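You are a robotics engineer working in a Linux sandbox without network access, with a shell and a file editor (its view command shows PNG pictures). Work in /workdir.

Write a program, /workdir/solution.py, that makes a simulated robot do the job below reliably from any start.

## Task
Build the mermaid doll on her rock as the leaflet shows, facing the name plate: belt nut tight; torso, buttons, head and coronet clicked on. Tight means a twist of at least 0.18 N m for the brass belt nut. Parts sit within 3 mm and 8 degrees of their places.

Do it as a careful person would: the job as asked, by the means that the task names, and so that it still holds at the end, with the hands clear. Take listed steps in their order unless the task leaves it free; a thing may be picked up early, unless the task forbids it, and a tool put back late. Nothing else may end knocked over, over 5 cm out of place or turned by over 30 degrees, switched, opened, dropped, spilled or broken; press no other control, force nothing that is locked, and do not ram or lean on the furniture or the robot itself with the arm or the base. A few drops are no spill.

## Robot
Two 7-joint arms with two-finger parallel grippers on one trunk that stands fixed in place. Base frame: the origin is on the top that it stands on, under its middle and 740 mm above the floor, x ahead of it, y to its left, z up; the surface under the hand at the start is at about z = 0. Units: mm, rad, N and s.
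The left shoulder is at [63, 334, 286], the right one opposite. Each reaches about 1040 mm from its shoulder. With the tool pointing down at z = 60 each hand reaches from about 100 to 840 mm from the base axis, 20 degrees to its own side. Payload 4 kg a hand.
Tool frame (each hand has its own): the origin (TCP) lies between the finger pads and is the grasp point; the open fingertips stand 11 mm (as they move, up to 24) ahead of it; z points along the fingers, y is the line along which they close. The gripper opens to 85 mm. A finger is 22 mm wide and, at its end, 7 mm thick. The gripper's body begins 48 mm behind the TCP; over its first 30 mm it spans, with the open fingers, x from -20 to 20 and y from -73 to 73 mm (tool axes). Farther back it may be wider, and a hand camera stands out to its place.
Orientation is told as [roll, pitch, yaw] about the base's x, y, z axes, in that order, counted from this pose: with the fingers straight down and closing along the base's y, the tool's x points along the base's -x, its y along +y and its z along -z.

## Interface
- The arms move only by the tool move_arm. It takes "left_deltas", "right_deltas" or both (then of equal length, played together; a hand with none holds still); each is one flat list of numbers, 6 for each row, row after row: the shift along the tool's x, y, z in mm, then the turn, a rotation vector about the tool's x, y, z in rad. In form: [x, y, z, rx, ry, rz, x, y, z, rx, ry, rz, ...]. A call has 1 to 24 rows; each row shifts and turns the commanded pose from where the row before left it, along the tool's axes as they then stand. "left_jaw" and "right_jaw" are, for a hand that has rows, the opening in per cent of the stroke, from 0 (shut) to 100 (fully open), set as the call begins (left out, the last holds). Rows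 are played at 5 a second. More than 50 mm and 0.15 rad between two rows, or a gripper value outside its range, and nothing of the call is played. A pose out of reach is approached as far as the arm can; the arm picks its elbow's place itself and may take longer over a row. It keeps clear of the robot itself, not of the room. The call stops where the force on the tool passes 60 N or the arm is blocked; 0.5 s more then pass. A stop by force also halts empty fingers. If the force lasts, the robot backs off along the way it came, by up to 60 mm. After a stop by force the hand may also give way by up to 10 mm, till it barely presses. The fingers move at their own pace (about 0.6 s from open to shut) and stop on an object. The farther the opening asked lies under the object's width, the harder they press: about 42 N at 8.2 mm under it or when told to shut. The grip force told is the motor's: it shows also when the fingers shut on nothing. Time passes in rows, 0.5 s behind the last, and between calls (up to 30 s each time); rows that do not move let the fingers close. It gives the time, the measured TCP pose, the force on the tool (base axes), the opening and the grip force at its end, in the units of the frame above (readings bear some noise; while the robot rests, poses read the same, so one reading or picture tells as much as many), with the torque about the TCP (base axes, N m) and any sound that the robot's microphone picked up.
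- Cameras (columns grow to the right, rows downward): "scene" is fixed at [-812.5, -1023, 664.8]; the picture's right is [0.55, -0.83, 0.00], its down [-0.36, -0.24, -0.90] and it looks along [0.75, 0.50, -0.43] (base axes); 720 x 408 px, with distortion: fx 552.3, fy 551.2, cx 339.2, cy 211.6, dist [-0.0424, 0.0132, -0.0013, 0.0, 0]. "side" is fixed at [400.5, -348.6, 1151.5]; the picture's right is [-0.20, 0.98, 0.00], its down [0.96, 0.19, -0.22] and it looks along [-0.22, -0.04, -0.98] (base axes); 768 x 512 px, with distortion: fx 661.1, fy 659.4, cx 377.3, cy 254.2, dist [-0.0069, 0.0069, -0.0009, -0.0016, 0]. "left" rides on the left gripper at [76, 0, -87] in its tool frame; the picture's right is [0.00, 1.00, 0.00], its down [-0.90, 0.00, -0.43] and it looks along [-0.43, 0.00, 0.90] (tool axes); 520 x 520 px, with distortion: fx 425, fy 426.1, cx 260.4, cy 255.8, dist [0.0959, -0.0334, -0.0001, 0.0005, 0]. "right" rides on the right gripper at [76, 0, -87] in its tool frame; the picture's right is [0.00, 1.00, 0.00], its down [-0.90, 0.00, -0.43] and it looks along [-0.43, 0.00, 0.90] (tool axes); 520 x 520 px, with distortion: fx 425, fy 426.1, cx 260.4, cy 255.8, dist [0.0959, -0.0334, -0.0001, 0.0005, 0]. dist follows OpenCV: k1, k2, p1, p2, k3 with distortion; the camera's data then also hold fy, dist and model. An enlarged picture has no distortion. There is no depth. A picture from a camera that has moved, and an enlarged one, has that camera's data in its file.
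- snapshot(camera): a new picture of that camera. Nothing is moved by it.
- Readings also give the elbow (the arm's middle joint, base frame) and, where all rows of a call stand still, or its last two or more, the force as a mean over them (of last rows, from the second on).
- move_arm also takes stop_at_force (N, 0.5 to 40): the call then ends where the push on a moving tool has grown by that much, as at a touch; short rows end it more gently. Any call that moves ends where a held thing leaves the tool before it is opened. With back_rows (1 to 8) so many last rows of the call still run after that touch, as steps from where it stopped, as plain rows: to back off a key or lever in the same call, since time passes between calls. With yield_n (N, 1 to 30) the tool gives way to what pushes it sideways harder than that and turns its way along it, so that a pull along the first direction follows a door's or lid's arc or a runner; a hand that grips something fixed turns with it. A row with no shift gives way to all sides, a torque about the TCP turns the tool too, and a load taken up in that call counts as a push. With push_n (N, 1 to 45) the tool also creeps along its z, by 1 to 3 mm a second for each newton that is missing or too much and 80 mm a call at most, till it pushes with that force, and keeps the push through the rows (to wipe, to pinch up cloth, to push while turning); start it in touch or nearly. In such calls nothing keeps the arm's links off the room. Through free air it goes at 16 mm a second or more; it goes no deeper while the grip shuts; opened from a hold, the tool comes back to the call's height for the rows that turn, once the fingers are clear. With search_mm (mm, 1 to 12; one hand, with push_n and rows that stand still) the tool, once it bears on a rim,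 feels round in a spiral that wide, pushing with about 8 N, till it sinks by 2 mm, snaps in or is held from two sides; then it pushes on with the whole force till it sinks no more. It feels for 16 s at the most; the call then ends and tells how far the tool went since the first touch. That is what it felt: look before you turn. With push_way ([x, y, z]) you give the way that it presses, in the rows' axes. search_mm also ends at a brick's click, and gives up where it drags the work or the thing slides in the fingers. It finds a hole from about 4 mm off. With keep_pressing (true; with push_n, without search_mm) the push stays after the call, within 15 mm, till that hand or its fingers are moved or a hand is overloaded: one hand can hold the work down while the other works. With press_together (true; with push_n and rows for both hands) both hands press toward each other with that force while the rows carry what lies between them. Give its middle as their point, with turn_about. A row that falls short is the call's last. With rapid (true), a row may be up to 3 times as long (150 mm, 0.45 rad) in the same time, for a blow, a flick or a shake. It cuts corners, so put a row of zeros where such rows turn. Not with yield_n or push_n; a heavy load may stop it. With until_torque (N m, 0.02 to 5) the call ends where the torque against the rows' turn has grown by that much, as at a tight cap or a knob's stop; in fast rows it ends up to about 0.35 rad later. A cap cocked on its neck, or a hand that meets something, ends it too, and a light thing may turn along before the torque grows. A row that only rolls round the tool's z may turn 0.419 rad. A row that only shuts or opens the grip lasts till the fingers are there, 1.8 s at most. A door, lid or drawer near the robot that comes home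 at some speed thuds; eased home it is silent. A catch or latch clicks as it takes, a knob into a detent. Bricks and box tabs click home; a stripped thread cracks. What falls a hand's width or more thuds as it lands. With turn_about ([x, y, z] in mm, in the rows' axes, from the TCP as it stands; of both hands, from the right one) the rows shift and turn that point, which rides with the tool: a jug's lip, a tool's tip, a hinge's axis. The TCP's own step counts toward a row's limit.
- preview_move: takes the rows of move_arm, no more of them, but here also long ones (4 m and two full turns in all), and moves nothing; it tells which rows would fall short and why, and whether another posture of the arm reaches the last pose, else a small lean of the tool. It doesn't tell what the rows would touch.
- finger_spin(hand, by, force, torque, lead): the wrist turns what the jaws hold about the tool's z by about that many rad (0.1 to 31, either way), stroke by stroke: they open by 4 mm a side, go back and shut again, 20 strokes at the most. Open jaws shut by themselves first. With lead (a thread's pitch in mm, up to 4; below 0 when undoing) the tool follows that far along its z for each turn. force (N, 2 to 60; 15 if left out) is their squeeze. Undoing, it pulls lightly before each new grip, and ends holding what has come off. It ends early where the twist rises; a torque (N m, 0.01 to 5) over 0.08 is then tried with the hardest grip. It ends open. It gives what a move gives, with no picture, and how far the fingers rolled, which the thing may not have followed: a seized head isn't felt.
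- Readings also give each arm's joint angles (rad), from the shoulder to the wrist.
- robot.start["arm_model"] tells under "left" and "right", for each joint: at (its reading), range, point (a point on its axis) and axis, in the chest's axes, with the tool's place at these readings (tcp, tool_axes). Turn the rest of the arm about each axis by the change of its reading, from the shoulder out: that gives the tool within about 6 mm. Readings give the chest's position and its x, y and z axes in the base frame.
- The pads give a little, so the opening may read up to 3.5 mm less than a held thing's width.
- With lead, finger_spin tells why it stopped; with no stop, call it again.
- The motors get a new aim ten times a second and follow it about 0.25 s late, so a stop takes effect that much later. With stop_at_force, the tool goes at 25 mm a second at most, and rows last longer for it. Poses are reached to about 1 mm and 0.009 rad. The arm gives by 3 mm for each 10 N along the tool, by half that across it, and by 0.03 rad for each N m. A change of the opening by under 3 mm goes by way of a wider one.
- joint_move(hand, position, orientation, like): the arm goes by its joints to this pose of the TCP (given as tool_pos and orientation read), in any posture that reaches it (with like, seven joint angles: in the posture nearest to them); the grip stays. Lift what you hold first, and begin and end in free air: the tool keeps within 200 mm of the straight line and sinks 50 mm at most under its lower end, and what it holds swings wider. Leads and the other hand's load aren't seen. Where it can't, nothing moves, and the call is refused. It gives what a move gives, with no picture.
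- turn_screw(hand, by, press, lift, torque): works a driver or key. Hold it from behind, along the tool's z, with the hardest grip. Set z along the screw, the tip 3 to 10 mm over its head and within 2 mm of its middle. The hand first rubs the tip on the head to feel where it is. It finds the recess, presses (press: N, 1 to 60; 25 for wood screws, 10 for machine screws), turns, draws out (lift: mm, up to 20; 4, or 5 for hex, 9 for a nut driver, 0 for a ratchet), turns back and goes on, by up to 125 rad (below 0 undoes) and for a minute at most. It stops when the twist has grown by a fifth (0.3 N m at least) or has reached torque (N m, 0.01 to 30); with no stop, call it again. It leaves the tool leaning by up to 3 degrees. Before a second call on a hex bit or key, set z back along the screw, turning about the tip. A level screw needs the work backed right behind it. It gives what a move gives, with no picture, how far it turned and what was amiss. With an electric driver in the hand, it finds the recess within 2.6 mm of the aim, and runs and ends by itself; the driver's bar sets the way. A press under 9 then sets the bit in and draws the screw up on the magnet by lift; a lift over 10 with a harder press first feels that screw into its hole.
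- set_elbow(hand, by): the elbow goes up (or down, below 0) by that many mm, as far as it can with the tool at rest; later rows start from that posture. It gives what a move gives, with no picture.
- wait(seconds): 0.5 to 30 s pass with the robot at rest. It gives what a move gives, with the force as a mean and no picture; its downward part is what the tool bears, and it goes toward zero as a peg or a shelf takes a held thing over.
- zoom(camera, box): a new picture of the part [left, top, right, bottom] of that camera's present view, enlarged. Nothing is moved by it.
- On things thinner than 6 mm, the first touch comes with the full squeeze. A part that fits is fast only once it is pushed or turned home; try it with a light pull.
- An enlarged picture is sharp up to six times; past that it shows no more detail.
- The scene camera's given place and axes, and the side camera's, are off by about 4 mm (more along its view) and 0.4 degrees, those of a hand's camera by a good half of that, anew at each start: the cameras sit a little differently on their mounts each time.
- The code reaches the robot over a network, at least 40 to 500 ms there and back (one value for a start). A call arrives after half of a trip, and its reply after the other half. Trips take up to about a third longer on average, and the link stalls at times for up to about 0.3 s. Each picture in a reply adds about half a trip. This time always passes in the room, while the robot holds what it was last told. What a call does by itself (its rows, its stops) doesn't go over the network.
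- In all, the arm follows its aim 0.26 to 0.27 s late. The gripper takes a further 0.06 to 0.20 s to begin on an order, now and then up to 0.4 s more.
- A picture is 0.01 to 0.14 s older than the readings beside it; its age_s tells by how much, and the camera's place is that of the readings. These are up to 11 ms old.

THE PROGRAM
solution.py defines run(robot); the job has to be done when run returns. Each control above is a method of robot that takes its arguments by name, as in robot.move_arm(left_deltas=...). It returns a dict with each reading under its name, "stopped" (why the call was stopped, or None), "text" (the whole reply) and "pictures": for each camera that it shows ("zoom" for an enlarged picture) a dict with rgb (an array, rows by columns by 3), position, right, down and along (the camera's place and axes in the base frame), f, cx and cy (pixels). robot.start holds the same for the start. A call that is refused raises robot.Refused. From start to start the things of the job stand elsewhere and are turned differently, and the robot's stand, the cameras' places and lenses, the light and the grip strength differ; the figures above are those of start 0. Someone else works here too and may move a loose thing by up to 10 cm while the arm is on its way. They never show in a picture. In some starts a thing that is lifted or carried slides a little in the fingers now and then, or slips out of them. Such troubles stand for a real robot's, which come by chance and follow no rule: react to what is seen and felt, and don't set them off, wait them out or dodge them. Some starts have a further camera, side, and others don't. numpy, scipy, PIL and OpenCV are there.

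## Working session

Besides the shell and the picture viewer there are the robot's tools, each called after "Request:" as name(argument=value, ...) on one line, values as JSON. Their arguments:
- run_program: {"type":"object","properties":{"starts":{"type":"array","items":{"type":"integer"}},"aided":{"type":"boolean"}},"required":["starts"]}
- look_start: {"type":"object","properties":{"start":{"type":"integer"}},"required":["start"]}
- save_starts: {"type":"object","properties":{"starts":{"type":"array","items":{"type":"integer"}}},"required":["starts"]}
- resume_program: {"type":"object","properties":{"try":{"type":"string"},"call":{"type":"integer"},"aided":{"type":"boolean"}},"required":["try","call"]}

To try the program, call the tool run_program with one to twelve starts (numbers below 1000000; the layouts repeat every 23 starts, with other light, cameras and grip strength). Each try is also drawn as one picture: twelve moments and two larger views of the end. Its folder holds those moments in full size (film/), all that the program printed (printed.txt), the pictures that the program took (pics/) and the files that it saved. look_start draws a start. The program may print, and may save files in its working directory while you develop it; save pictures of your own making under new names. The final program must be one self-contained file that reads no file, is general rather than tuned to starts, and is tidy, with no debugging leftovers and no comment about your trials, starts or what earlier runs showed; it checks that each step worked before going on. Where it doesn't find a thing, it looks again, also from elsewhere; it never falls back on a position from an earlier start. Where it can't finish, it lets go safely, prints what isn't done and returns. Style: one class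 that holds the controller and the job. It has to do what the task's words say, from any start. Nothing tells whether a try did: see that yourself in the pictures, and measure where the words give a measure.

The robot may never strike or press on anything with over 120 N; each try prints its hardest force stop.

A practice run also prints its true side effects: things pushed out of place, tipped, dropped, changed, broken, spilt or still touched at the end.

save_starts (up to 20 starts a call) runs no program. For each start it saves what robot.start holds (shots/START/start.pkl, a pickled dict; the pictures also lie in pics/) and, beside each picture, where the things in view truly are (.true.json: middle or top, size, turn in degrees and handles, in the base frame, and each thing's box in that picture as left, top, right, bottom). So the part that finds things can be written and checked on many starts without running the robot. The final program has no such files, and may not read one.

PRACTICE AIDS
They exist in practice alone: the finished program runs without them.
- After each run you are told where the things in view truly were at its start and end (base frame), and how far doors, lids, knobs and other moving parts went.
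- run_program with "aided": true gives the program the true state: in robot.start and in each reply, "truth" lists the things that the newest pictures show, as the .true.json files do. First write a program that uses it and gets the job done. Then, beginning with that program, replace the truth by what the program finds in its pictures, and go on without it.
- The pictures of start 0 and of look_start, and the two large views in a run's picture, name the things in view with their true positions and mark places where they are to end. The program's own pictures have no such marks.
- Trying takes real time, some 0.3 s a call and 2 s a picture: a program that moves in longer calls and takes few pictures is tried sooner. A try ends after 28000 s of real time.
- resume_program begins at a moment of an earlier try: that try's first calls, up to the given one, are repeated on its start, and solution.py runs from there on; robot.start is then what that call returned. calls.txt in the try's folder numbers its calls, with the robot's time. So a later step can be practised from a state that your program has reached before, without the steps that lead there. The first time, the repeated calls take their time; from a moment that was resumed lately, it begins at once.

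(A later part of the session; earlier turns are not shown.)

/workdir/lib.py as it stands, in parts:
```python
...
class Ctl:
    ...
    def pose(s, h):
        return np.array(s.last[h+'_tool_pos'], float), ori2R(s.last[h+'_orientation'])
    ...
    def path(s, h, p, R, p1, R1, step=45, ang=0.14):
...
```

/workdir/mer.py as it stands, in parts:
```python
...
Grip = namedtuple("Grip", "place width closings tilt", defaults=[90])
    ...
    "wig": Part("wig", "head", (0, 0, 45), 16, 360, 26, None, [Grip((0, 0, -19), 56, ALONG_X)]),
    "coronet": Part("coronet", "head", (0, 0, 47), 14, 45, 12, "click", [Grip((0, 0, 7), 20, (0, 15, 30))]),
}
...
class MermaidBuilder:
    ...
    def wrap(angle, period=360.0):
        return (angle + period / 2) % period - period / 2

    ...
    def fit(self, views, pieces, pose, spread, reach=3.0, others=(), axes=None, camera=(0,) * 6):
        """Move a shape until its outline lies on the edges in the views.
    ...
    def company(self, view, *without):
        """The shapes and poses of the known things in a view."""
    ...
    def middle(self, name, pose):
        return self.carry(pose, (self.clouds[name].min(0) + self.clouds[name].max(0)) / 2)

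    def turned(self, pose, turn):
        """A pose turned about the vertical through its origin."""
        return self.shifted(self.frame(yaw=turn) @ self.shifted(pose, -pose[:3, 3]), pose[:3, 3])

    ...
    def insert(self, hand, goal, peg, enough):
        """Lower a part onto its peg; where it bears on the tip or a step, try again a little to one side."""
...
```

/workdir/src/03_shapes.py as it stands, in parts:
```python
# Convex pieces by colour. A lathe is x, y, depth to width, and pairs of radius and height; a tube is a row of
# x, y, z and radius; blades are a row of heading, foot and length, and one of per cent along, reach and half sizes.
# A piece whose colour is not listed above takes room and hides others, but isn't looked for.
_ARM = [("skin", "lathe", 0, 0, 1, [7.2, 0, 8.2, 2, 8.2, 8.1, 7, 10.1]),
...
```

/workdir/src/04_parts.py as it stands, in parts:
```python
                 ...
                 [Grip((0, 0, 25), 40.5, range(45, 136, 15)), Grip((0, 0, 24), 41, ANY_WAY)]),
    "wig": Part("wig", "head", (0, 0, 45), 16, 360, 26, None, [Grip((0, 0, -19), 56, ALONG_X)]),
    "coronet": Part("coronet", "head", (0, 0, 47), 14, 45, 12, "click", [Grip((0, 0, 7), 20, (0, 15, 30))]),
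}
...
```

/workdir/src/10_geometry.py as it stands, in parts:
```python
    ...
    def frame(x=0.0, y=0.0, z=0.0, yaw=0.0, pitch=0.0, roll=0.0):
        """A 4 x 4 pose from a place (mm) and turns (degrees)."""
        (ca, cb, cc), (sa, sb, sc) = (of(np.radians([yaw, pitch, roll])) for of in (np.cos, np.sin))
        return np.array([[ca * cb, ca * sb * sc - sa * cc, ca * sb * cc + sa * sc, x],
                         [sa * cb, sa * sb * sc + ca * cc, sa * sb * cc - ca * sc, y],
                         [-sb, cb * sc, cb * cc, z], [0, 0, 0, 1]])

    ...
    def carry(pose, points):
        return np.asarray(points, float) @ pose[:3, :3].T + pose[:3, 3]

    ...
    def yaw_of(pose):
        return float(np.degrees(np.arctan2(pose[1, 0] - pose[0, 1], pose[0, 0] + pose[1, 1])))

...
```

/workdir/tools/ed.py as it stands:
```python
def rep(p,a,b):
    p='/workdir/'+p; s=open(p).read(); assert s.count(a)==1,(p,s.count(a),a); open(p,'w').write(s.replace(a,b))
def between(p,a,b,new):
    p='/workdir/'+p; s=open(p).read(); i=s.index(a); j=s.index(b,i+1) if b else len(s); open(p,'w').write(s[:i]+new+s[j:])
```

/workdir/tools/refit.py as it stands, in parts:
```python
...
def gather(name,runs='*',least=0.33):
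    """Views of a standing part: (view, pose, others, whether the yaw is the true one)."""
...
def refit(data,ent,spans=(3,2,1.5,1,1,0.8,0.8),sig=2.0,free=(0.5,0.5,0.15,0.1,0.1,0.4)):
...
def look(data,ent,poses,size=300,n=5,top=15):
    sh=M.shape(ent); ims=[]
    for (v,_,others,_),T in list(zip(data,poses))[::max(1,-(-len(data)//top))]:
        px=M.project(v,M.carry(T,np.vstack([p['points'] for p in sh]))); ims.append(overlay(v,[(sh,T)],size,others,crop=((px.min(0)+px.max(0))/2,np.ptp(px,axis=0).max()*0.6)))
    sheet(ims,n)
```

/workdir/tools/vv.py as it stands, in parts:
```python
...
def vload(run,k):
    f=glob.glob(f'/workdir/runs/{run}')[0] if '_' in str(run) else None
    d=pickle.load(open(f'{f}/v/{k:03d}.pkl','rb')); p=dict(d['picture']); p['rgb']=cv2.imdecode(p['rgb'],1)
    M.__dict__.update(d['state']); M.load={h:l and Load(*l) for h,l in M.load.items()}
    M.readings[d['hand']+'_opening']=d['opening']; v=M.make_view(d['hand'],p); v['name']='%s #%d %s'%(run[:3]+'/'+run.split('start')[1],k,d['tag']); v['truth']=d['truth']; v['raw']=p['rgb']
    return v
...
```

View /tmp/g.png

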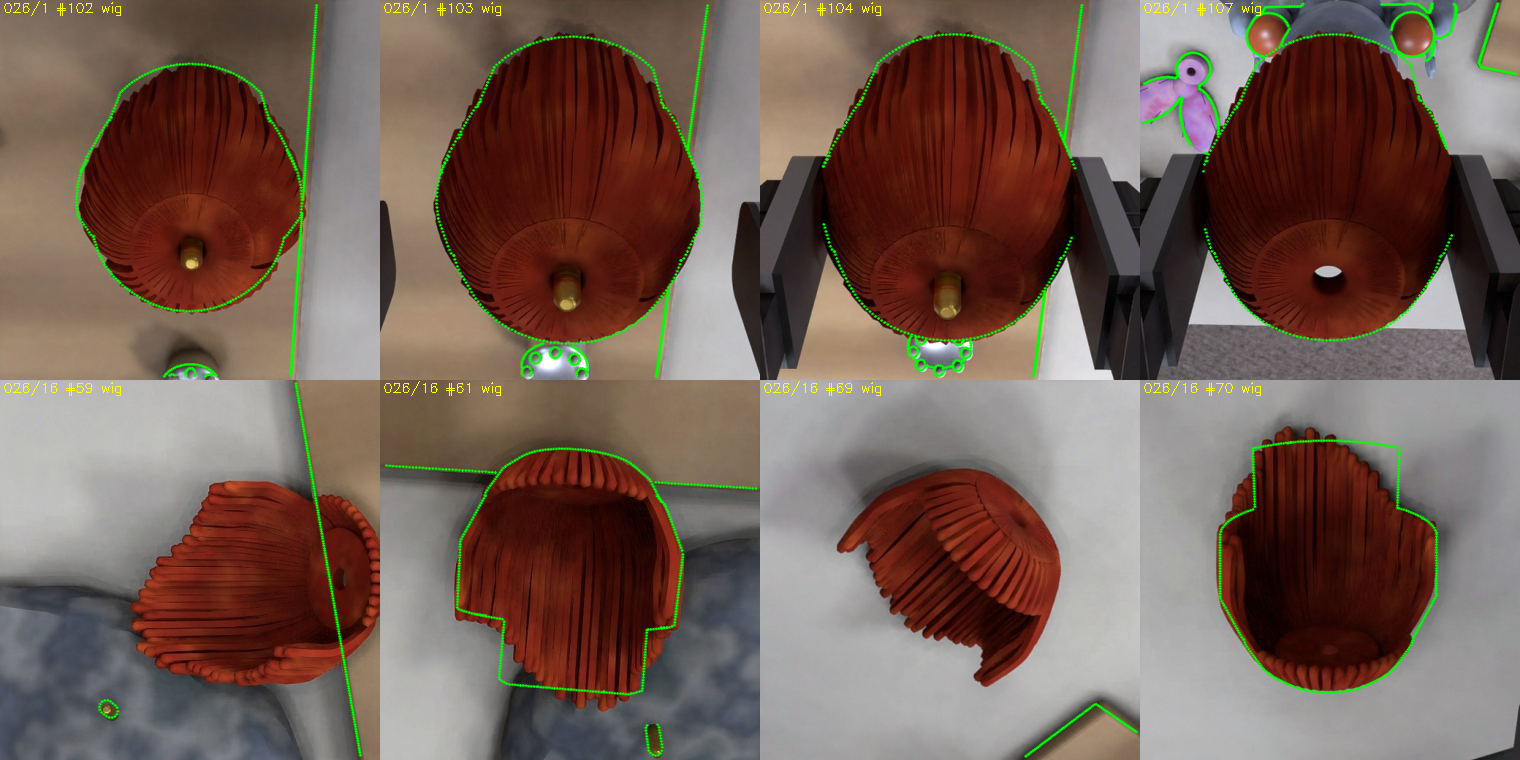

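```bash
cd /workdir && cat > /tmp/e.py <<'E'
import sys; sys.path.insert(0,'/workdir/tools')
from ed import *
between('src/10_geometry.py','        if kind == "arc":','        if kind == "box":','''        if kind == "skirt":
            hems, pieces = np.reshape(size[1], (-1, 3)), []
            for ribs in np.linspace(hems[:-1], hems[1:], 4, axis=1):
                pieces.append(np.vstack([cls.carry(cls.frame(yaw=turn), [
                    (out, 0, z) for out, z in np.reshape([*size[0], radius, hem, radius - 4, hem], (-1, 2))])
                    for turn, radius, hem in ribs]))
            return pieces
''')
between('src/03_shapes.py','            ("yarn", "mirror", "arc", -5','    "coronet": [','''            ("yarn", "mirror", "skirt", [21, -14, 15.3, 0, 23, -8.1, 28, -20],
             [-15, 27, -32, 12, 27, -36, 38, 27, -43, 64, 27, -52, 90, 27, -57])],
''')
E
cat tools/ed.py; python3 /tmp/e.py; python3 build.py; sed -n 40,52p src/10_geometry.py; grep -n -A4 '"wig"' src/03_shapes.py
cat > /tmp/w.py <<'E'
import sys; sys.path.insert(0,'/workdir/tools')
from refit import *
data=[d for d in gather('wig','02[56]') if d[1][2,3]>60]
def lying(run,k,k2):
    vload(run,k2); T=M.poses.get('wig'); v=vload(run,k); return (v,T,M.company(v,'wig'),False)
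ly=[lying('026_start16',59,61),lying('026_start16',60,61),lying('026_start16',61,62),lying('026_start16',62,62),lying('026_start16',69,70),lying('026_start16',68,70),lying('026_start16',70,71)]
ly=[(v,M.fit([v],M.shapes['wig'],T,(1,1,1,3,3,3),3,o,M.frame(*M.middle('wig',T))).pose,o,f) for v,T,o,f in ly]
data=data[:-0 or None]
data=[(v,M.frame(*T[:2,3],75 if T[2,3]<100 else 271,M.yaw_of(T)),o,f) for v,T,o,f in data]
print(len(data),[d[3] for d in data])
ent=[("yarn", "lathe", 0, 0, 1, [22.7, -8.7, 19.3, -2.5, 15.3, 0.9, 4, 2]),
 ("yarn", "mirror", "skirt", [21, -14, 15.3, 0, 23., -8.1, 28., -20.],[-15., 27., -32., 12, 27., -36., 38, 27., -43., 64, 27., -52., 90, 27., -57.])]
e,P=refit(data+ly,ent,sig=2.5,free=(0.8,0.8,0.2,0.8,0.8,0.4))
print(e)
look((data+ly)[::-1],e,P[::-1],top=15)
pickle.dump(e,open('/tmp/wig.pkl','wb'))
E
python3 /tmp/w.py
```

```text
def rep(p,a,b):
    p='/workdir/'+p; s=open(p).read(); assert s.count(a)==1,(p,s.count(a),a); open(p,'w').write(s.replace(a,b))
def between(p,a,b,new):
    p='/workdir/'+p; s=open(p).read(); i=s.index(a); j=s.index(b,i+1) if b else len(s); open(p,'w').write(s[:i]+new+s[j:])

    @staticmethod
    def wrap(angle, period=360.0):
        return (angle + period / 2) % period - period / 2

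    @classmethod
    def solid(cls, kind, *size):
        """The corner points of the convex pieces that one entry of a shape stands for."""
        if kind == "lathe":
            x, y, depth, profile = size
            radius, height = np.reshape(profile, (-1, 2)).T
            turn = np.linspace(0, 2 * np.pi, 40 if radius.max() > 6 else 16, endpoint=False)
            return [np.stack([x + np.outer(radius, np.cos(turn)), y + depth * np.outer(radius, np.sin(turn)),
58:    "wig": [("yarn", "lathe", 0, 0, 1, [22.7, -8.7, 19.3, -2.5, 15.3, 0.9, 4, 2]),
59-            ("yarn", "mirror", "skirt", [21, -14, 15.3, 0, 23, -8.1, 28, -20],
60-             [-15, 27, -32, 12, 27, -36, 38, 27, -43, 64, 27, -52, 90, 27, -57])],
61-    "coronet": [("chrome", "lathe", 0, 0, 1, [9, 0, 9.5, 12]), ("silver", "lathe", 0, 0, 1, [10.4, 11.8, 9.2, 12.8]),
62-                ("white", "round", 8, "tube", [8.6, 0, 14.2, 1.6])],
26 [True, True, True, True, True, True, True, True, True, True, True, True, True, True, True, True, True, True, True, True, True, True, True, True, True, True]
scores [72. 70. 71. 73. 74. 70. 70. 74. 72. 76. 72. 72. 71. 75. 67. 61. 59. 69. 71. 72. 74. 72. 74. 67. 61. 60. 66. 60. 64. 55. 67. 68. 64.]
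[('yarn', 'lathe', 0, 0, 1, [22.4, -7.0, 19.5, -2.5, 15.1, 1.3, 4, 2]), ('yarn', 'mirror', 'skirt', [21, -14, 17.5, 0, 23.4, -8.4, 28.0, -19.5], [-14.0, 28.1, -34.3, 12, 27.7, -35.3, 38, 27.3, -40.1, 64, 26.7, -53.2, 90, 27.4, -55.8])]
```

View /tmp/g.png

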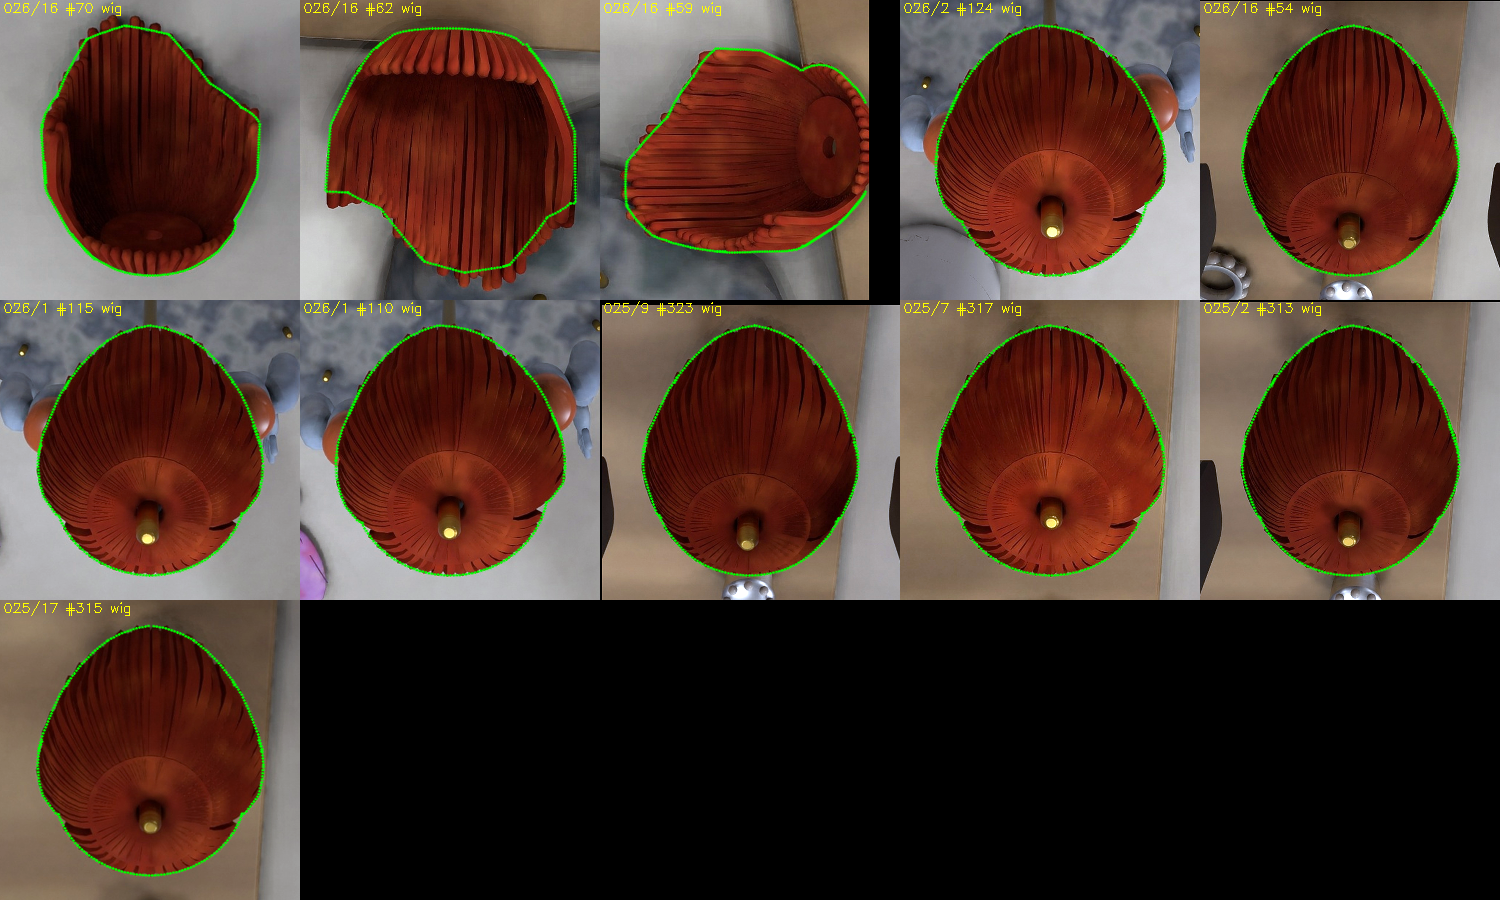

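```bash
cd /workdir && cat > /tmp/e.py <<'E'
import sys; sys.path.insert(0,'/workdir/tools')
from ed import *
between('src/03_shapes.py','    "wig": [','    "coronet": [','''    "wig": [("yarn", "lathe", 0, 0, 1, [22.4, -7, 19.5, -2.5, 15.1, 1.3, 4, 2]),
            ("yarn", "mirror", "skirt", [21, -14, 17.5, 0, 23.4, -8.4, 28, -19.5],
             [-15, 28, -35, 12, 27.7, -35.5, 38, 27.3, -40.5, 64, 26.7, -53.5, 90, 27.4, -56.3])],
''')
rep('src/03_shapes.py','''# x, y, z and radius; blades are a row of heading, foot and length, and one of per cent along, reach and half sizes.
''','''# x, y, z and radius; blades are a row of heading, foot and length, and one of per cent along, reach and half sizes;
# a skirt is pairs of radius and height, and a row of heading, radius and height along its hem.
''')
rep('src/04_parts.py','(0, 0, 45), 16, 360, 26','(0, 0, 47.5), 13.2, 360, 26')
rep('src/04_parts.py','(0, 0, 47), 14, 45, 12','(0, 0, 49.5), 11.2, 45, 12')
E
python3 /tmp/e.py; python3 build.py
cat > /tmp/w.py <<'E'
import sys; sys.path.insert(0,'/workdir/tools')
from refit import *
data=[d for d in gather('wig','02[56]') if d[1][2,3]>60]
for v,T,o,f in data:
    T=M.frame(*T[:2,3],75 if T[2,3]<100 else 271,M.yaw_of(T)); r=[]
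    for d in (-6,0,6):
        m=M.fit([v],M.shapes['wig'],M.turned(T,d),(0.5,0.5,3,1.5,1.5,8),4,o); r.append('%5.1f (%.2f z%.1f)'%(M.wrap(M.yaw_of(m.pose)-M.yaw_of(T)),m.score,m.pose[2,3]-T[2,3]))
    print(v['name'],*r)
E
python3 /tmp/w.py
```

```text
025/1 #307 wig  -1.4 (0.86 z-0.3)  -0.5 (0.86 z-0.3)   0.6 (0.86 z-0.4)
025/1 #308 wig  -1.0 (0.87 z0.4)   1.1 (0.87 z0.4)   2.4 (0.87 z0.4)
025/17 #315 wig  -0.7 (0.85 z-0.5)   0.3 (0.85 z-0.4)   1.5 (0.85 z-0.4)
025/17 #316 wig  -2.0 (0.86 z0.3)   1.1 (0.87 z0.2)   2.7 (0.87 z0.2)
025/2 #312 wig  -0.8 (0.86 z-0.1)  -0.0 (0.87 z-0.1)   0.5 (0.86 z-0.2)
025/2 #313 wig  -0.6 (0.87 z0.6)   1.2 (0.88 z0.7)   2.5 (0.87 z0.7)
025/4 #383 wig  -0.7 (0.85 z-0.5)   0.5 (0.85 z-0.6)   1.0 (0.85 z-0.6)
025/4 #384 wig  -3.6 (0.87 z0.0)   0.9 (0.87 z-0.1)   2.4 (0.87 z-0.1)
025/7 #317 wig  -1.4 (0.84 z-0.4)   0.6 (0.86 z-0.4)   0.8 (0.86 z-0.4)
025/7 #318 wig  -3.8 (0.87 z0.4)  -0.7 (0.88 z0.3)   0.9 (0.88 z0.3)
025/9 #322 wig  -0.8 (0.86 z-0.6)   0.3 (0.86 z-0.6)   0.4 (0.86 z-0.6)
025/9 #323 wig  -1.7 (0.87 z0.3)   1.1 (0.88 z0.4)   2.1 (0.87 z0.4)
026/1 #102 wig  -0.6 (0.86 z-0.3)   0.4 (0.86 z-0.3)   1.0 (0.86 z-0.3)
026/1 #103 wig  -4.3 (0.87 z0.2)  -0.2 (0.87 z0.1)   2.4 (0.88 z0.1)
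026/1 #110 wig   0.5 (0.82 z-0.4)   1.5 (0.82 z-0.4)   1.3 (0.82 z-0.4)
026/1 #112 wig   0.0 (0.78 z-1.0)   0.2 (0.78 z-0.9)   0.6 (0.78 z-0.9)
026/1 #114 wig   0.1 (0.78 z-0.7)   0.2 (0.79 z-0.7)   0.3 (0.78 z-0.7)
026/1 #115 wig  -0.7 (0.82 z-1.7)   0.2 (0.82 z-1.7)   0.7 (0.82 z-1.7)
026/1 #116 wig  -3.7 (0.80 z-0.9)   1.1 (0.82 z-0.9)   2.0 (0.82 z-0.9)
026/16 #53 wig  -1.4 (0.85 z-0.1)   0.3 (0.86 z-0.1)   0.6 (0.86 z-0.1)
026/16 #54 wig  -2.5 (0.87 z0.4)   0.6 (0.87 z0.4)   1.9 (0.87 z0.4)
026/2 #115 wig  -0.1 (0.86 z-0.3)   0.8 (0.86 z-0.4)   1.5 (0.86 z-0.3)
026/2 #116 wig  -2.7 (0.87 z0.5)   0.8 (0.88 z0.5)   2.7 (0.87 z0.5)
026/2 #124 wig   0.2 (0.82 z0.2)   0.6 (0.82 z0.2)   1.1 (0.83 z0.3)
026/2 #126 wig   0.9 (0.78 z-0.3)   0.9 (0.78 z-0.3)   1.0 (0.78 z-0.3)
026/2 #128 wig   0.7 (0.78 z-0.2)   0.8 (0.78 z-0.2)   0.9 (0.79 z-0.1)
```

```bash
cd /workdir && grep -A14 "grasp coronet" runs/026_start1/log.txt | head -24 | cut -c1-150; python3 tools/vv.py 4 380 026_start1 n 119 120 121 123 026_start16 n 86 87 94 95
```

```text
[290 766s]  grasp coronet left cost 2 tilt 0 w 20 lean 0
[294 784s]  examine #118 l coronet 0.80 [ 140.8 -159.8    8. ] -111 d [ 0.4 -1.2  0.   0.   0.  -0.4]
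[296 789s]  examine #119 l coronet 0.78 [ 140.9 -160.1    8. ] -111 d [ 0.2  0.2  0.   0.  -0.   0.2]
[298 793s]  jaws -65: w 20.3 grip 39 dz -0.2 [-0.3 -0.6  0.4]
[299 793s]  load #120 0.79/0.80 [ 0.6 -0.1  0.   0.7 -0.7 -0.2] w 20.3 to seat 
[301 798s]  SET_DOWN coronet
[302 798s]  load #121 0.79/0.80 [-0.   0.   0.   0.  -0.2  0.1] w 20.3 to seat [-139.  -260.6 -189. ]
[305 822s]  jaws 28: w 27.8 grip 0 dz 0.5 [-0.9 -0.1 -0.2]
[306 825s]  set [   1.2 -178.4    0. ] lean 0 True
[306 825s]  SLIDE coronet False
[306 825s]  grasp coronet left cost 2 tilt -0 w 20 lean 0
[308 845s]  examine #122 l coronet 0.69 [   1.3 -178.8   -0. ] -116 d [ 0.3  0.3 -0.   0.   0.  -1. ]
[310 850s]  examine #123 l coronet 0.62 [   1.4 -178.6    0. ] -116 d [-0.2 -0.   0.   0.   0.   0. ]
[312 854s]  jaws -65: w 20.7 grip 39 dz -0.2 [-0.3 -0.2  0. ]
[313 854s]  load #124 0.65/0.68 [ 0.6 -0.   0.  -0.1 -0.3  0.6] w 20.7 to seat 
[315 858s]  SET_DOWN coronet
[316 858s]  load #125 0.65/0.66 [ 0.1  0.   0.   0.  -0.   0. ] w 20.7 to seat [-279.  -279.3 -199. ]
[319 884s]  jaws 29: w 29.3 grip 0 dz 1.4 [ 1.  -0.1 -0.1]
[320 888s]  set [   2.2 -178.     0. ] lean 0 True
[320 888s]  SLIDE coronet False
[320 888s]  grasp coronet left cost 2 tilt -0 w 20 lean 0
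[322 908s]  examine #126 l coronet 0.68 [   2.8 -179.2   -0. ] -115 d [ 0.9  1.1 -0.   0.   0.   0.2]
[324 913s]  examine #127 l coronet 0.65 [   2.9 -179.1    0. ] -115 d [-0.1  0.1  0.   0.   0.   0.5]
[326 917s]  jaws -65: w 20.2 grip 39 dz -0.9 [ 0.3  0.3 -0.3]
```

View /tmp/g.png

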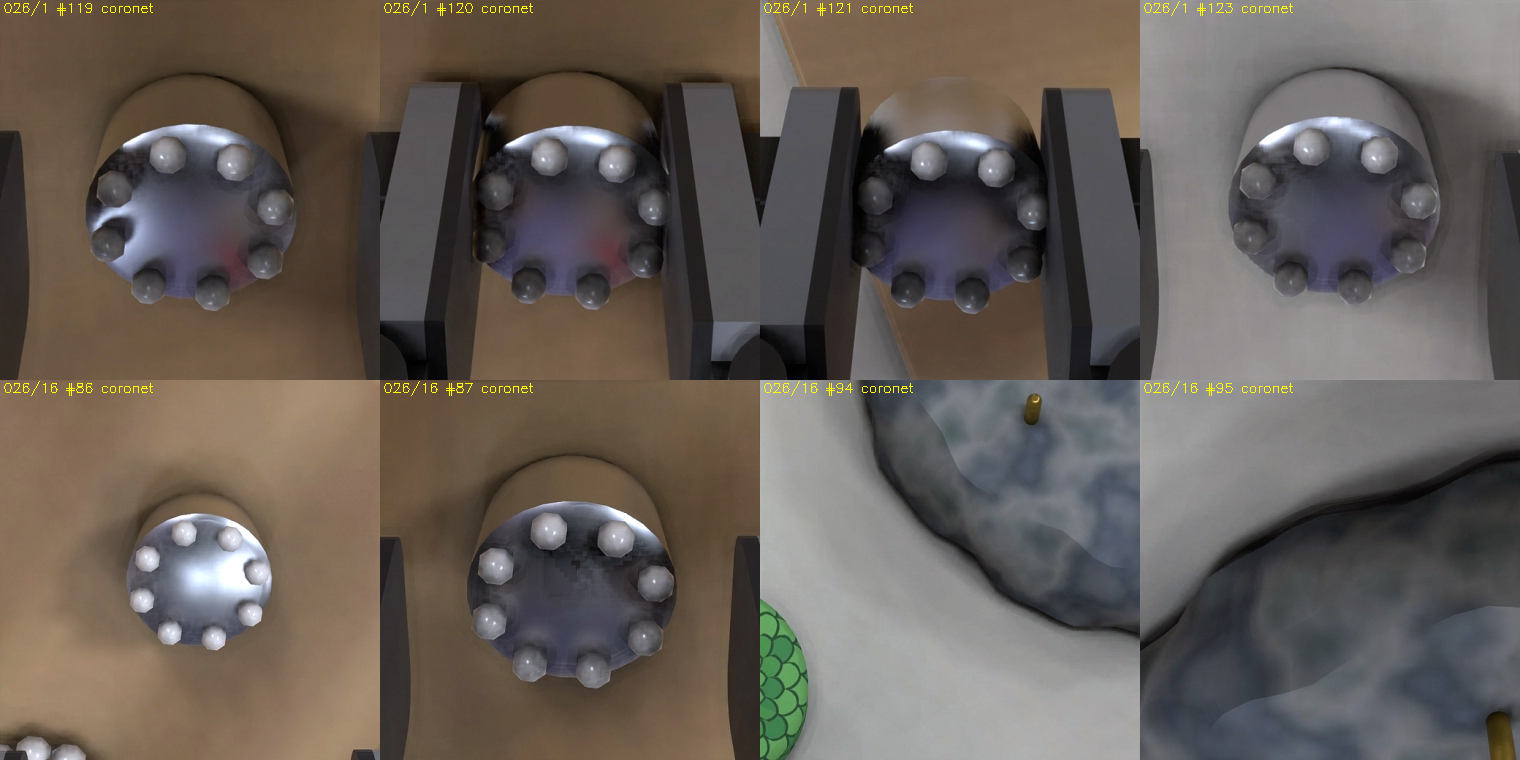

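```bash
cd /workdir && for r in runs/025_start{1,9} runs/026_start{1,9,8} runs/022_start1 runs/024_start1; do echo $r; grep -E "== (fin|nut|torso|head|wig|coronet)|END" $r/log.txt | tr '\n' ';'; echo; done; nproc; free -g
```

```text
runs/025_start1
[157 377s] == fin real 551 cpu 42;[335 772s] == nut real 1206 cpu 76;[375 1038s] == torso real 1903 cpu 81;[577 1506s] == head real 2676 cpu 147;[665 1668s] == head real 3367 cpu 162;[744 1809s] == head real 4131 cpu 175;[838 1998s] == wig real 4879 cpu 192;[864 2062s] == wig real 4970 cpu 203;[868 2073s] == wig real 4986 cpu 209;[869 2076s] == coronet real 4990 cpu 212;[899 2147s] == coronet real 5077 cpu 221;[920 2193s] == coronet real 5123 cpu 225;[956 2291s] END real 5228 cpu 231;
runs/025_start9
[144 333s] == fin real 454 cpu 40;[330 724s] == nut real 1083 cpu 73;[368 986s] == torso real 1794 cpu 78;[628 1514s] == head real 2796 cpu 146;[716 1665s] == head real 3473 cpu 161;[795 1797s] == head real 4207 cpu 176;[889 1971s] == wig real 4896 cpu 189;[915 2033s] == wig real 4978 cpu 201;[919 2044s] == wig real 4994 cpu 208;[920 2047s] == coronet real 4998 cpu 210;[950 2110s] == coronet real 5075 cpu 219;[971 2157s] == coronet real 5122 cpu 223;[1009 2260s] END real 5236 cpu 229;
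runs/026_start1
[46 137s] == torso real 201 cpu 32;[218 606s] == head real 987 cpu 174;[241 651s] == wig real 1062 cpu 179;[290 766s] == coronet real 1240 cpu 200;[363 1082s] == coronet real 1885 cpu 376;[449 1443s] END real 2482 cpu 556;
runs/026_start9
[520 1364s] END real 1954 cpu 284;
runs/026_start8
[449 1228s] == fin real 2102 cpu 427;[480 1307s] == fin real 2188 cpu 435;[527 1453s] == fin real 2424 cpu 497;[528 1453s] == fin real 2431 cpu 499;[529 1453s] == fin real 2437 cpu 501;[530 1453s] == fin real 2442 cpu 502;[531 1453s] == fin real 2449 cpu 504;[535 1472s] END real 2467 cpu 509;
runs/022_start1
[151 350s] == fin real 489 cpu 43;[309 690s] == nut real 1019 cpu 88;[319 713s] == nut real 1047 cpu 89;[320 717s] == nut real 1052 cpu 89;[320 717s] == nut real 1053 cpu 89;[320 717s] == nut real 1053 cpu 89;[320 717s] == nut real 1053 cpu 89;[323 727s] END real 1067 cpu 89;
runs/024_start1
[309 681s] == nut real 0 cpu 4;[349 950s] == torso real 715 cpu 9;[382 1023s] == torso real 875 cpu 14;[402 1067s] == torso real 992 cpu 16;[413 1092s] == torso real 1052 cpu 18;[424 1115s] == torso real 1112 cpu 19;[435 1139s] == torso real 1167 cpu 20;[446 1163s] END real 1219 cpu 21;
2
               total        used        free      shared  buff/cache   available
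Mem:               3           0           3           0           0           3
Swap:              0           0           0
```

```bash
cd /workdir; cat > /tmp/e.py <<'E'
import sys; sys.path.insert(0,'/workdir/tools')
from ed import *
rep('src/04_parts.py','[Grip((0, 0, 7), 20, (0, 15, 30))]','[Grip((0, 0, 11.5), 20.5, (0, 15, 30))]')
E
python3 /tmp/e.py; python3 build.py; awk 'length>120' mer.py
cat tools/offline.py; N=20 python3 tools/layouts.py 1 2
```

```text
                if self.is_free(hand, self.line(pose, way[0], 12)[1:] + self.line(*way, 12, 0.06)[1:], opening, points, 2):
import sys; sys.path.insert(0,'/workdir'); sys.path.insert(0,'/workdir/tools')
from layouts import *
import time
np.set_printoptions(precision=1,suppress=True,linewidth=200)
STARTS=[100,101,102,103,104,105,106,107,112,114,115,117]
M=MermaidBuilder(Fake)
def view_of(sh):
    d=dict(sh['picture']); d['rgb']=cv2.imdecode(d['rgb'],1); M.readings[sh['hand']+'_opening']=sh['opening']
    v=M.make_view(sh['hand'],d); v['tag']=sh['tag']; v['who']=sh['hand']; v['name']=sh['tag']; return v
def load(s,keep=False):
    shots,T=pickle.load(open(f'/workdir/runs/015_start{s}/shots.pkl','rb'))
    if not keep: M.white={}; M.mount={h:np.eye(4) for h in HANDS}
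    P=layout(M,s); P.update({k:v for k,v in poses_from(M,T).items() if k not in P}); return [view_of(sh) for sh in shots],P
def show(v,size=400):
    return cv2.resize(np.clip(v['rgb']*170,0,255).astype(np.uint8)[...,::-1],(size,size),interpolation=cv2.INTER_AREA)
def overlay(v,things,size=400,others=(),crop=None,text=None):
    im=np.clip(v['rgb']*170,0,255).astype(np.uint8)[...,::-1].copy(); o=np.zeros(2)
    if crop is not None:
        c,r=crop; o=c-r; k=size/(2*r); im=cv2.warpAffine(im,np.array([[k,0,-k*o[0]],[0,k,-k*o[1]]]),(size,size),flags=cv2.INTER_CUBIC)
    else: k=size/im.shape[1]; im=cv2.resize(im,None,fx=k,fy=k,interpolation=cv2.INTER_AREA); o=o+0.5/k-0.5
    for i,(p,T) in enumerate(things):
        for u in M.outline(v,p,T,[t for j,t in enumerate(things) if j!=i]+list(others))['pixels']:
            cv2.circle(im,tuple(np.round((u-o)*k*16).astype(int)),12,(0,255,0),-1,cv2.LINE_AA,4)
    cv2.putText(im,text or v.get('name',''),(3,12),0,0.45,(0,255,255),1)
    return im
def sheet(ims,n,out='/tmp/g.png'):
    ims=list(ims)
    while len(ims)%n: ims.append(np.zeros_like(ims[0]))
    cv2.imwrite(out,np.vstack([np.hstack(ims[i:i+n]) for i in range(0,len(ims),n)]))
1 urc:L/5 sta:R/10 sea:L/20 cor:L12/14 fin:R-26/28 pur:R-26/15 blu:L/8 tea:L/4 gre:L/5 fri:L/5 nut:L/4 tor:L/4 rar:L/11 lar:L/11 rbu:L/7 lbu:L/7 nec:L/10 hea:L-12/14 wig:L/8 cor:L/4 11s
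2 urc:R12/19 sta:L-12/19 sea:R12/29 cor:L-26/24 fin:SLIDE L-12v/18 50>R34/30 pur:R24/16 blu:R12/15 tea:R12/15 gre:R12/15 fri:R/9 nut:R/8 tor:R/6 rar:R/13 lar:R/11 rbu:R/11 lbu:R/7 nec:R/10 hea:R-12/14 wig:R/7 cor:R/4 24s
```

```bash
cd /workdir && cat tools/slips.py; python3 tools/slips.py '02*' | cut -c1-220 | head -40; grep -h LYING runs/026*/log.txt | cut -c1-170
```

```text
import re,glob,sys,numpy as np
for f in sorted(glob.glob('runs/%s_start*/log.txt'%sys.argv[1])):
    cur='survey'; out=[]
    for l in open(f):
        m=re.search(r'== (.*?) real',l)
        if m: cur=m[1]
        m=re.search(r'\[(\d+) (\d+)s\]  load #(\d+) (\S+)/(\S+) \[(.*?)\] w (\S+) to seat ?(.*)',l)
        if m and m[8].strip():
            e=np.array(m[6].split(),float)
            if float(m[5])>float(m[4])+0.07 and (np.abs(e[:3]).max()>1.5 or np.abs(e[3:]).max()>3): out.append(f'{cur[:8]}#{m[3]} {m[4]}/{m[5]} {e} h{m[8].strip().strip("[] ").split()[-1]}')
        if 'left the tool' in l and 'Setback' not in l or 'slipped' in l or 'has moved' in l or 'not where' in l: out.append(cur+': '+l.strip()[:90])
    print(f[5:16],*out[:6],sep='\n   ')
020_start5/
021_start5/
   survey: [204 340s]    ['run'] move_arm stopped in row 3 (right hand): the held thing left the tool
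   survey#40 0.32/0.54 [-0.2 -1.   1.2 -0.  -5.8 -1.8] h-26.4
022_start1/
022_start2/
   starfish#44 0.68/0.80 [ 1.1 -0.1 -1.6 -1.4 -0.7 -1.8] h50.3
   coral#66 0.29/0.75 [-4.7 -0.3  1.  -2.2 -5.   7.7] h96.5
   purple t#91 0.66/0.74 [ 1.4 -0.1 -1.9  0.3  2.7 -0. ] h150.4
   green ta#129 0.27/0.75 [ 0.4 -0.  -5.4 -0.1  1.7 -0. ] h121.3
022_start22
   starfish: [100 256s] Setback: the starfish has moved.
   purple tail section: [223 543s] Setback: the purple tail section is not where it was.
   purple t#91 0.16/0.72 [-0.4 -0.3 -4.3  0.2  0.2 -0. ] h170.5
022_start5/
023_start1/
024_start1/
   torso: [381 1021s]    ['push_down'] move_arm stopped in row 4 (left hand): the held thing left th
   torso: [401 1066s]    ['push_down'] move_arm stopped in row 4 (left hand): the held thing left th
   torso: [412 1090s]    ['push_down'] move_arm stopped in row 3 (left hand): the held thing left th
   torso: [423 1114s]    ['push_down'] move_arm stopped in row 4 (left hand): the held thing left th
   torso: [434 1138s]    ['push_down'] move_arm stopped in row 3 (left hand): the held thing left th
   torso: [445 1162s]    ['push_down'] move_arm stopped in row 3 (left hand): the held thing left th
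025_start1/
   blue tail section: [230 567s] Setback: the blue tail section is not where it was
   green ta#118 0.12/0.85 [ 0.6 -0.  -7.2  0.1  2.   0. ] h142.3
025_start17
   purple t#97 0.59/0.84 [ 1.1  0.2 -1.8 -0.2  3.2  0. ] h142.4
   nut: [370 765s]    ['swing'] joint_move stopped (left hand): the held thing left the tool {'hea
   wig#320 0.60/0.80 [ 3.5  0.  -1.8  0.1 -7.9 -1.8] h88.9
025_start2/
   purple t#89 0.52/0.76 [ 0.6 -0.1 -2.7  0.1  0.8 -0. ] h166.8
   blue tai#99 0.67/0.80 [ 0.  -0.7 -1.6  1.3  1.  -0. ] h145.1
025_start4/
   frill: [329 708s]    ['take'] move_arm stopped in row 3 (left hand): the held thing left the tool
   right ar#165 0.33/0.70 [-0.4  0.2 -2.7 -1.1 -1.5  9.2] h31.5
   right bu#265 0.05/0.55 [-0.7 -0.  -2.6  0.  -0.8 -0. ] h41.2
025_start7/
   starfish: [94 221s]    ['put'] move_arm stopped in row 4 (right hand): the held thing left the tool 
   fin: [197 440s] Setback: the fin is not where it was
[98 239s]  LYING #43-47 right arm none [10.8  9.4 12.6 13.1 11.9  9.7] cpu 50 [([267.0, 138.0, 180.0], -99.0, [32.0, 52.0, 65.0])]
[111 382s]  LYING #48-53 right arm none [12.5 14.6 10.6  8.9  9.9 11.2] cpu 55 [([267.0, 138.0, 180.0], -99.0, [32.0, 52.0, 65.0])]
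[81 224s]  LYING #34-36 starfish [167.8 397.8   7. ] lean 0 [27.6 21.9 32.7 23.5 14.3 15.5] cpu 9 [([167.0, 396.0, 7.0], -74.0, [39.0, 40.0, 14.0])]
[134 342s]  LYING #49-52 right button [291.2  69.7  36.6] lean 90 [25.1 24.1 26.1 25.3 26.3 25.5] cpu 7 []
[156 413s]  LYING #54-57 right button [319.4  60.7  36.7] lean 93 [29.  27.6 28.1 14.8 25.  24.4] cpu 8 []
[186 494s]  LYING #62-65 right button [272.1 288.5   5.2] lean 0 [75.1 48.7 37.  28.1 33.9 21.1] cpu 6 []
[231 619s]  LYING #73-75 left button [253.5  19.3  33.1] lean 0 [80.4 53.7 40.6 29.  53.  20.5] cpu 5 []
[272 712s]  LYING #83-87 necklace [233.9 -30.    4.1] lean 172 [37.1 31.5 24.5 20.5 23.2 21.9] cpu 11 [([233.0, -29.0, 8.0], -104.0, [27.0, 27.0, 7.0])]
[302 790s]  LYING #91-95 head [262.8 -33.8  29.9] lean 16 [38.6 21.6 21.  15.1 20.8 15.6] cpu 24 []
[312 829s]  LYING #97-101 head [261.3 -34.7  27.1] lean 65 [20.9 17.  21.2 15.2 28.  21.4] cpu 26 []
[59 176s]  LYING #27-27 starfish none [45.3 53.5 70.5 84.8 84.7  0. ] cpu 5 [([114.0, 336.0, 7.0], -116.0, [39.0, 40.0, 14.0])]
[61 184s]  LYING #28-28 starfish none [45.3 53.5 70.5 84.8 84.7  0. ] cpu 4 [([114.0, 336.0, 7.0], -116.0, [39.0, 40.0, 14.0])]
[64 193s]  LYING #29-29 starfish none [45.3 53.5 70.5 84.8 84.7  0. ] cpu 4 [([114.0, 336.0, 7.0], -116.0, [39.0, 40.0, 14.0])]
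[67 204s]  LYING #30-30 starfish none [45.3 53.5 70.5 84.8 84.7  0. ] cpu 4 [([114.0, 336.0, 7.0], -116.0, [39.0, 40.0, 14.0])]
[69 210s]  LYING #31-31 starfish none [45.3 53.5 70.5 84.8 84.7  0. ] cpu 4 [([114.0, 336.0, 7.0], -116.0, [39.0, 40.0, 14.0])]
[72 225s]  LYING #32-32 starfish none [45.3 53.5 70.5 84.8 84.7  0. ] cpu 4 [([114.0, 336.0, 7.0], -116.0, [39.0, 40.0, 14.0])]
[75 235s]  LYING #33-33 starfish none [45.3 53.5 70.5 84.8 84.7  0. ] cpu 4 [([114.0, 336.0, 7.0], -116.0, [39.0, 40.0, 14.0])]
[80 258s]  LYING #34-34 starfish none [45.3 53.5 70.5 84.8 84.7  0. ] cpu 4 [([114.0, 336.0, 7.0], -116.0, [39.0, 40.0, 14.0])]
[155 430s]  LYING #56-60 wig [288.9 -28.2  29.6] lean 126 [47.8 35.1 40.7 39.9 33.2 40.3] cpu 27 [([289.0, -27.0, 33.0], 161.0, [54.0, 50.0, 60.0])]
[180 510s]  LYING #65-69 wig [ 332.4 -334.9   23.8] lean 91 [34.8 33.7 37.7 33.5 27.2 30. ] cpu 25 [([333.0, -332.0, 24.0], 148.0, [54.0, 50.0, 60.0])]
[237 629s]  LYING #89-90 coronet none [ 0.   9.  18.5 19.9 13.6 11.9] cpu 6 []
[247 667s]  LYING #91-95 coronet [305.3 197.8   7.1] lean 0 [30.9 24.8 31.  28.9 23.4 26.1] cpu 12 []
[82 220s]  LYING #30-32 starfish [148.  425.2   7. ] lean 0 [51.  36.8 49.6 35.3 49.7 35.3] cpu 9 [([146.0, 423.0, 7.0], -77.0, [39.0, 40.0, 14.0])]
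[144 357s]  LYING #48-51 nut [350.2 272.    6. ] lean 0 [35.  35.4 34.9 27.7 28.6 28.9] cpu 10 [([350.0, 271.0, 6.0], 175.0, [28.0, 28.0, 12.0])]
[186 484s]  LYING #59-63 torso [295.6 -33.4  39.8] lean 0 [30.8 30.4 19.2 26.6 12.7 12. ] cpu 44 []
[260 645s]  LYING #87-92 left arm [397.6 -87.2  20.1] lean 97 [52.6 36.5 66.4 66.5 28.5 26.1] cpu 40 [([398.0, -87.0, 20.0], -151.0, [32.0, 52.0, 65.0])]
[163 368s]  LYING #64-68 left arm none [13.4  7.7 17.6  8.2 17.5 10.5] cpu 54 [([186.0, -496.0, 180.0], -99.0, [32.0, 52.0, 65.0])]
[173 482s]  LYING #69-73 left arm [ 187.9 -383.    13.8] lean 65 [29.7 11.4 30.9  9.9 28.5  7.8] cpu 40 [([186.0, -496.0, 180.0], -99.0, [32.0, 52.0, 65.0])]
[116 357s]  LYING #40-44 seaweed [269.9 274.2   8.4] lean 96 [42.8 23.5 29.1 25.4 39.4 21. ] cpu 66 [([270.0, 275.0, 9.0], -172.0, [23.0, 21.0, 70.0])]
[162 542s]  LYING #58-62 coral [379.3 311.7   7.6] lean 94 [85.  63.1 39.7 22.  39.2 39.3] cpu 80 [([380.0, 312.0, 8.0], 80.0, [24.0, 23.0, 62.0])]
[253 743s]  LYING #85-89 urchin [477.9  74.   12.9] lean 10 [70.  70.  60.7 59.2 37.4 20.7] cpu 8 [([479.0, 74.0, 12.0], -112.0, [30.0, 30.0, 19.0])]
[283 835s]  LYING #93-97 fin [182.1 158.6  18.3] lean 154 [15.6 12.6 12.8 13.4 30.4 28. ] cpu 29 [([182.0, 158.0, 19.0], -105.0, [82.0, 83.0, 12.0])]
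[312 899s]  LYING #96-100 urchin [ 473.2 -168.7    8.5] lean 176 [58.  57.5 56.5 42.6 46.1 41.2] cpu 7 [([473.0, -168.0, 10.0], -152.0, [30.0, 30.0, 19.0])]
[327 944s]  LYING #103-105 urchin [ 474.1 -168.4    5.5] lean 173 [56.9 55.5 29.  32.6 30.5 30.4] cpu 5 [([473.0, -168.0, 10.0], -152.0, [30.0, 30.0, 19.0])]
[354 1016s]  LYING #110-113 urchin [  18.2 -153.9   12.6] lean 102 [29.1 24.8 15.  23.7 15.2 23. ] cpu 7 [([18.0, -154.0, 15.0], 96.0, [30.0, 30.0, 19.0])]
[384 1112s]  LYING #118-120 urchin [  67.4 -159.9    9.5] lean 0 [50.6 34.4 41.  23.1 40.4 22.7] cpu 6 [([68.0, -159.0, 10.0], -34.0, [30.0, 30.0, 19.0])]
[397 1136s]  LYING #123-127 urchin [  67.6 -160.3    9.5] lean 0 [43.1 25.9 41.5 24.9 10.8 24.1] cpu 7 [([68.0, -159.0, 10.0], -34.0, [30.0, 30.0, 19.0])]
[410 1159s]  LYING #130-134 urchin [  67.7 -160.     9.5] lean 0 [52.9 36.9 43.2 26.3 41.7 24.6] cpu 7 [([68.0, -159.0, 10.0], -34.0, [30.0, 30.0, 19.0])]
[424 1185s]  LYING #137-140 urchin [  67.6 -160.4    9.5] lean 0 [42.3 27.2 41.9 25.3  3.9  9.5] cpu 6 [([68.0, -159.0, 10.0], -34.0, [30.0, 30.0, 19.0])]
[489 1340s]  LYING #156-160 fin [ 223.1 -292.1    5.7] lean 178 [12.1 11.1 13.1 10.4 14.6 14.8] cpu 23 [([223.0, -292.0, 6.0], 164.0, [82.0, 83.0, 12.0])]
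[514 1419s]  LYING #165-169 fin [ -48.9 -859.7    4.4] lean 179 [ 9.1  9.1 11.   9.1 12.8 11.8] cpu 28 [([-49.0, -859.0, 6.0], -79.0, [82.0, 83.0, 12.0])]
[115 316s]  LYING #40-42 purple tail section [232.7 221.   14.1] lean 74 [28.1 28.  29.5 26.1 26.3 16.1] cpu 10 [([234.0, 221.0, 15.0], -158.0, [33.0, 33.0, 24.0])]
[183 480s]  LYING #59-61 blue tail section [397.1 220.2  10.3] lean 179 [29.8 27.3 31.4 28.   6.7  5.9] cpu 6 [([399.0, 220.0, 12.0], 48.0, [42.0, 42.0, 24.0])]
[223 569s]  LYING #75-78 teal tail section [356.7 219.3   9.9] lean 176 [29.  28.9  6.   5.8  6.1  5.6] cpu 7 [([358.0, 220.0, 12.0], 24.0, [50.0, 50.0, 24.0])]
[262 654s]  LYING #92-96 green tail section [300.8 136.1  40. ] lean 0 [22.8 17.3  8.6  9.3  7.3  8.1] cpu 7 [([302.0, 137.0, 40.0], -109.0, [54.0, 54.0, 24.0])]
[290 713s]  LYING #106-106 green tail section none [77.5 77.7 56.8  5.4  5.4  4.3] cpu 2 [([278.0, 101.0, 64.0], -99.0, [54.0, 54.0, 24.0])]
[295 727s]  LYING #107-109 green tail section [276.7  95.   58.5] lean 62 [20.5 25.9 35.5 34.9 16.6 24.4] cpu 5 [([278.0, 101.0, 64.0], -99.0, [54.0, 54.0, 24.0])]
[312 778s]  LYING #112-114 green tail section none [20.3 27.1 25.1 30.   8.2  8. ] cpu 7 [([278.0, 101.0, 64.0], -99.0, [54.0, 54.0, 24.0])]
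[323 825s]  LYING #115-118 green tail section [275.5  96.3  63.6] lean 80 [16.3 21.   7.3 23.9  7.  14. ] cpu 9 [([278.0, 101.0, 64.0], -99.0, [54.0, 54.0, 24.0])]
[337 865s]  LYING #121-123 green tail section [278.7 103.1  65.9] lean 61 [21.7 23.1 20.9 34.7  6.4  5.3] cpu 7 [([278.0, 101.0, 64.0], -99.0, [54.0, 54.0, 24.0])]
[348 894s]  LYING #126-126 green tail section none [ 6.4  5.3 38.3 39.  38.2 30.1] cpu 3 [([278.0, 101.0, 64.0], -99.0, [54.0, 54.0, 24.0])]
[351 902s]  LYING #127-127 green tail section none [ 6.4  5.3 38.3 39.  38.2 30.1] cpu 3 [([278.0, 101.0, 64.0], -99.0, [54.0, 54.0, 24.0])]
[358 926s]  LYING #128-130 green tail section [278.4 102.8  66.1] lean 63 [21.5 21.3  8.1  7.9  6.5  6.5] cpu 7 [([278.0, 101.0, 64.0], -99.0, [54.0, 54.0, 24.0])]
[370 958s]  LYING #133-133 green tail section none [ 6.5 38.3 39.4 38.8 14.8 30.2] cpu 3 [([278.0, 101.0, 64.0], -99.0, [54.0, 54.0, 24.0])]
[373 967s]  LYING #134-134 green tail section none [ 6.5 38.3 39.4 38.8 14.8 30.2] cpu 3 [([278.0, 101.0, 64.0], -99.0, [54.0, 54.0, 24.0])]
[376 978s]  LYING #135-135 green tail section none [ 6.5 38.3 39.4 38.8 14.8 30.2] cpu 4 [([278.0, 101.0, 64.0], -99.0, [54.0, 54.0, 24.0])]
[379 990s]  LYING #136-136 green tail section none [ 6.5 38.3 39.4 38.8 14.8 30.2] cpu 4 [([278.0, 101.0, 64.0], -99.0, [54.0, 54.0, 24.0])]
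[381 997s]  LYING #137-137 green tail section none [ 6.5 38.3 39.4 38.8 14.8 30.2] cpu 4 [([278.0, 101.0, 64.0], -99.0, [54.0, 54.0, 24.0])]
[388 1018s]  LYING #138-141 green tail section [278.3  97.6  62.7] lean 67 [25.2 26.1 35.6 37.9 22.3 24.7] cpu 7 [([278.0, 101.0, 64.0], -99.0, [54.0, 54.0, 24.0])]
[422 1106s]  LYING #147-151 frill [461.9 303.4   5. ] lean 0 [14.4 12.7 13.2 16.6 11.3 10.6] cpu 6 [([463.0, 303.0, 5.0], -107.0, [57.0, 57.0, 10.0])]
[453 1161s]  LYING #161-165 frill none [11.6 26.7 14.6 18.8  8.3 10.4] cpu 7 [([279.0, 101.0, 81.0], -100.0, [57.0, 57.0, 10.0])]
[463 1188s]  LYING #166-170 frill none [ 8.7  8.6  9.6 10.   6.2  5.7] cpu 8 [([279.0, 101.0, 81.0], -100.0, [57.0, 57.0, 10.0])]
[470 1205s]  LYING #171-175 frill none [27.6 23.8 14.9 17.5  4.7  6.2] cpu 9 [([279.0, 101.0, 81.0], -100.0, [57.0, 57.0, 10.0])]
[474 1216s]  LYING #176-176 frill none [27.6 23.8 14.9 17.5  4.7  6.2] cpu 3 [([279.0, 101.0, 81.0], -100.0, [57.0, 57.0, 10.0])]
[476 1221s]  LYING #177-177 frill none [27.6 23.8 14.9 17.5  4.7  6.2] cpu 3 [([279.0, 101.0, 81.0], -100.0, [57.0, 57.0, 10.0])]
[484 1246s]  LYING #178-182 frill [283.2 103.3  62.1] lean 71 [24.3 28.7 38.2 39.3 13.5 16.4] cpu 8 [([279.0, 101.0, 81.0], -100.0, [57.0, 57.0, 10.0])]
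[501 1293s]  LYING #184-188 frill none [18.5 20.9 18.7 22.5  9.6 11.6] cpu 8 [([279.0, 101.0, 81.0], -100.0, [57.0, 57.0, 10.0])]
[513 1341s]  LYING #189-193 frill [276.2  77.6  35.2] lean 20 [27.2 28.6 15.2 15.3  8.2  8.2] cpu 7 [([279.0, 101.0, 81.0], -100.0, [57.0, 57.0, 10.0])]
```

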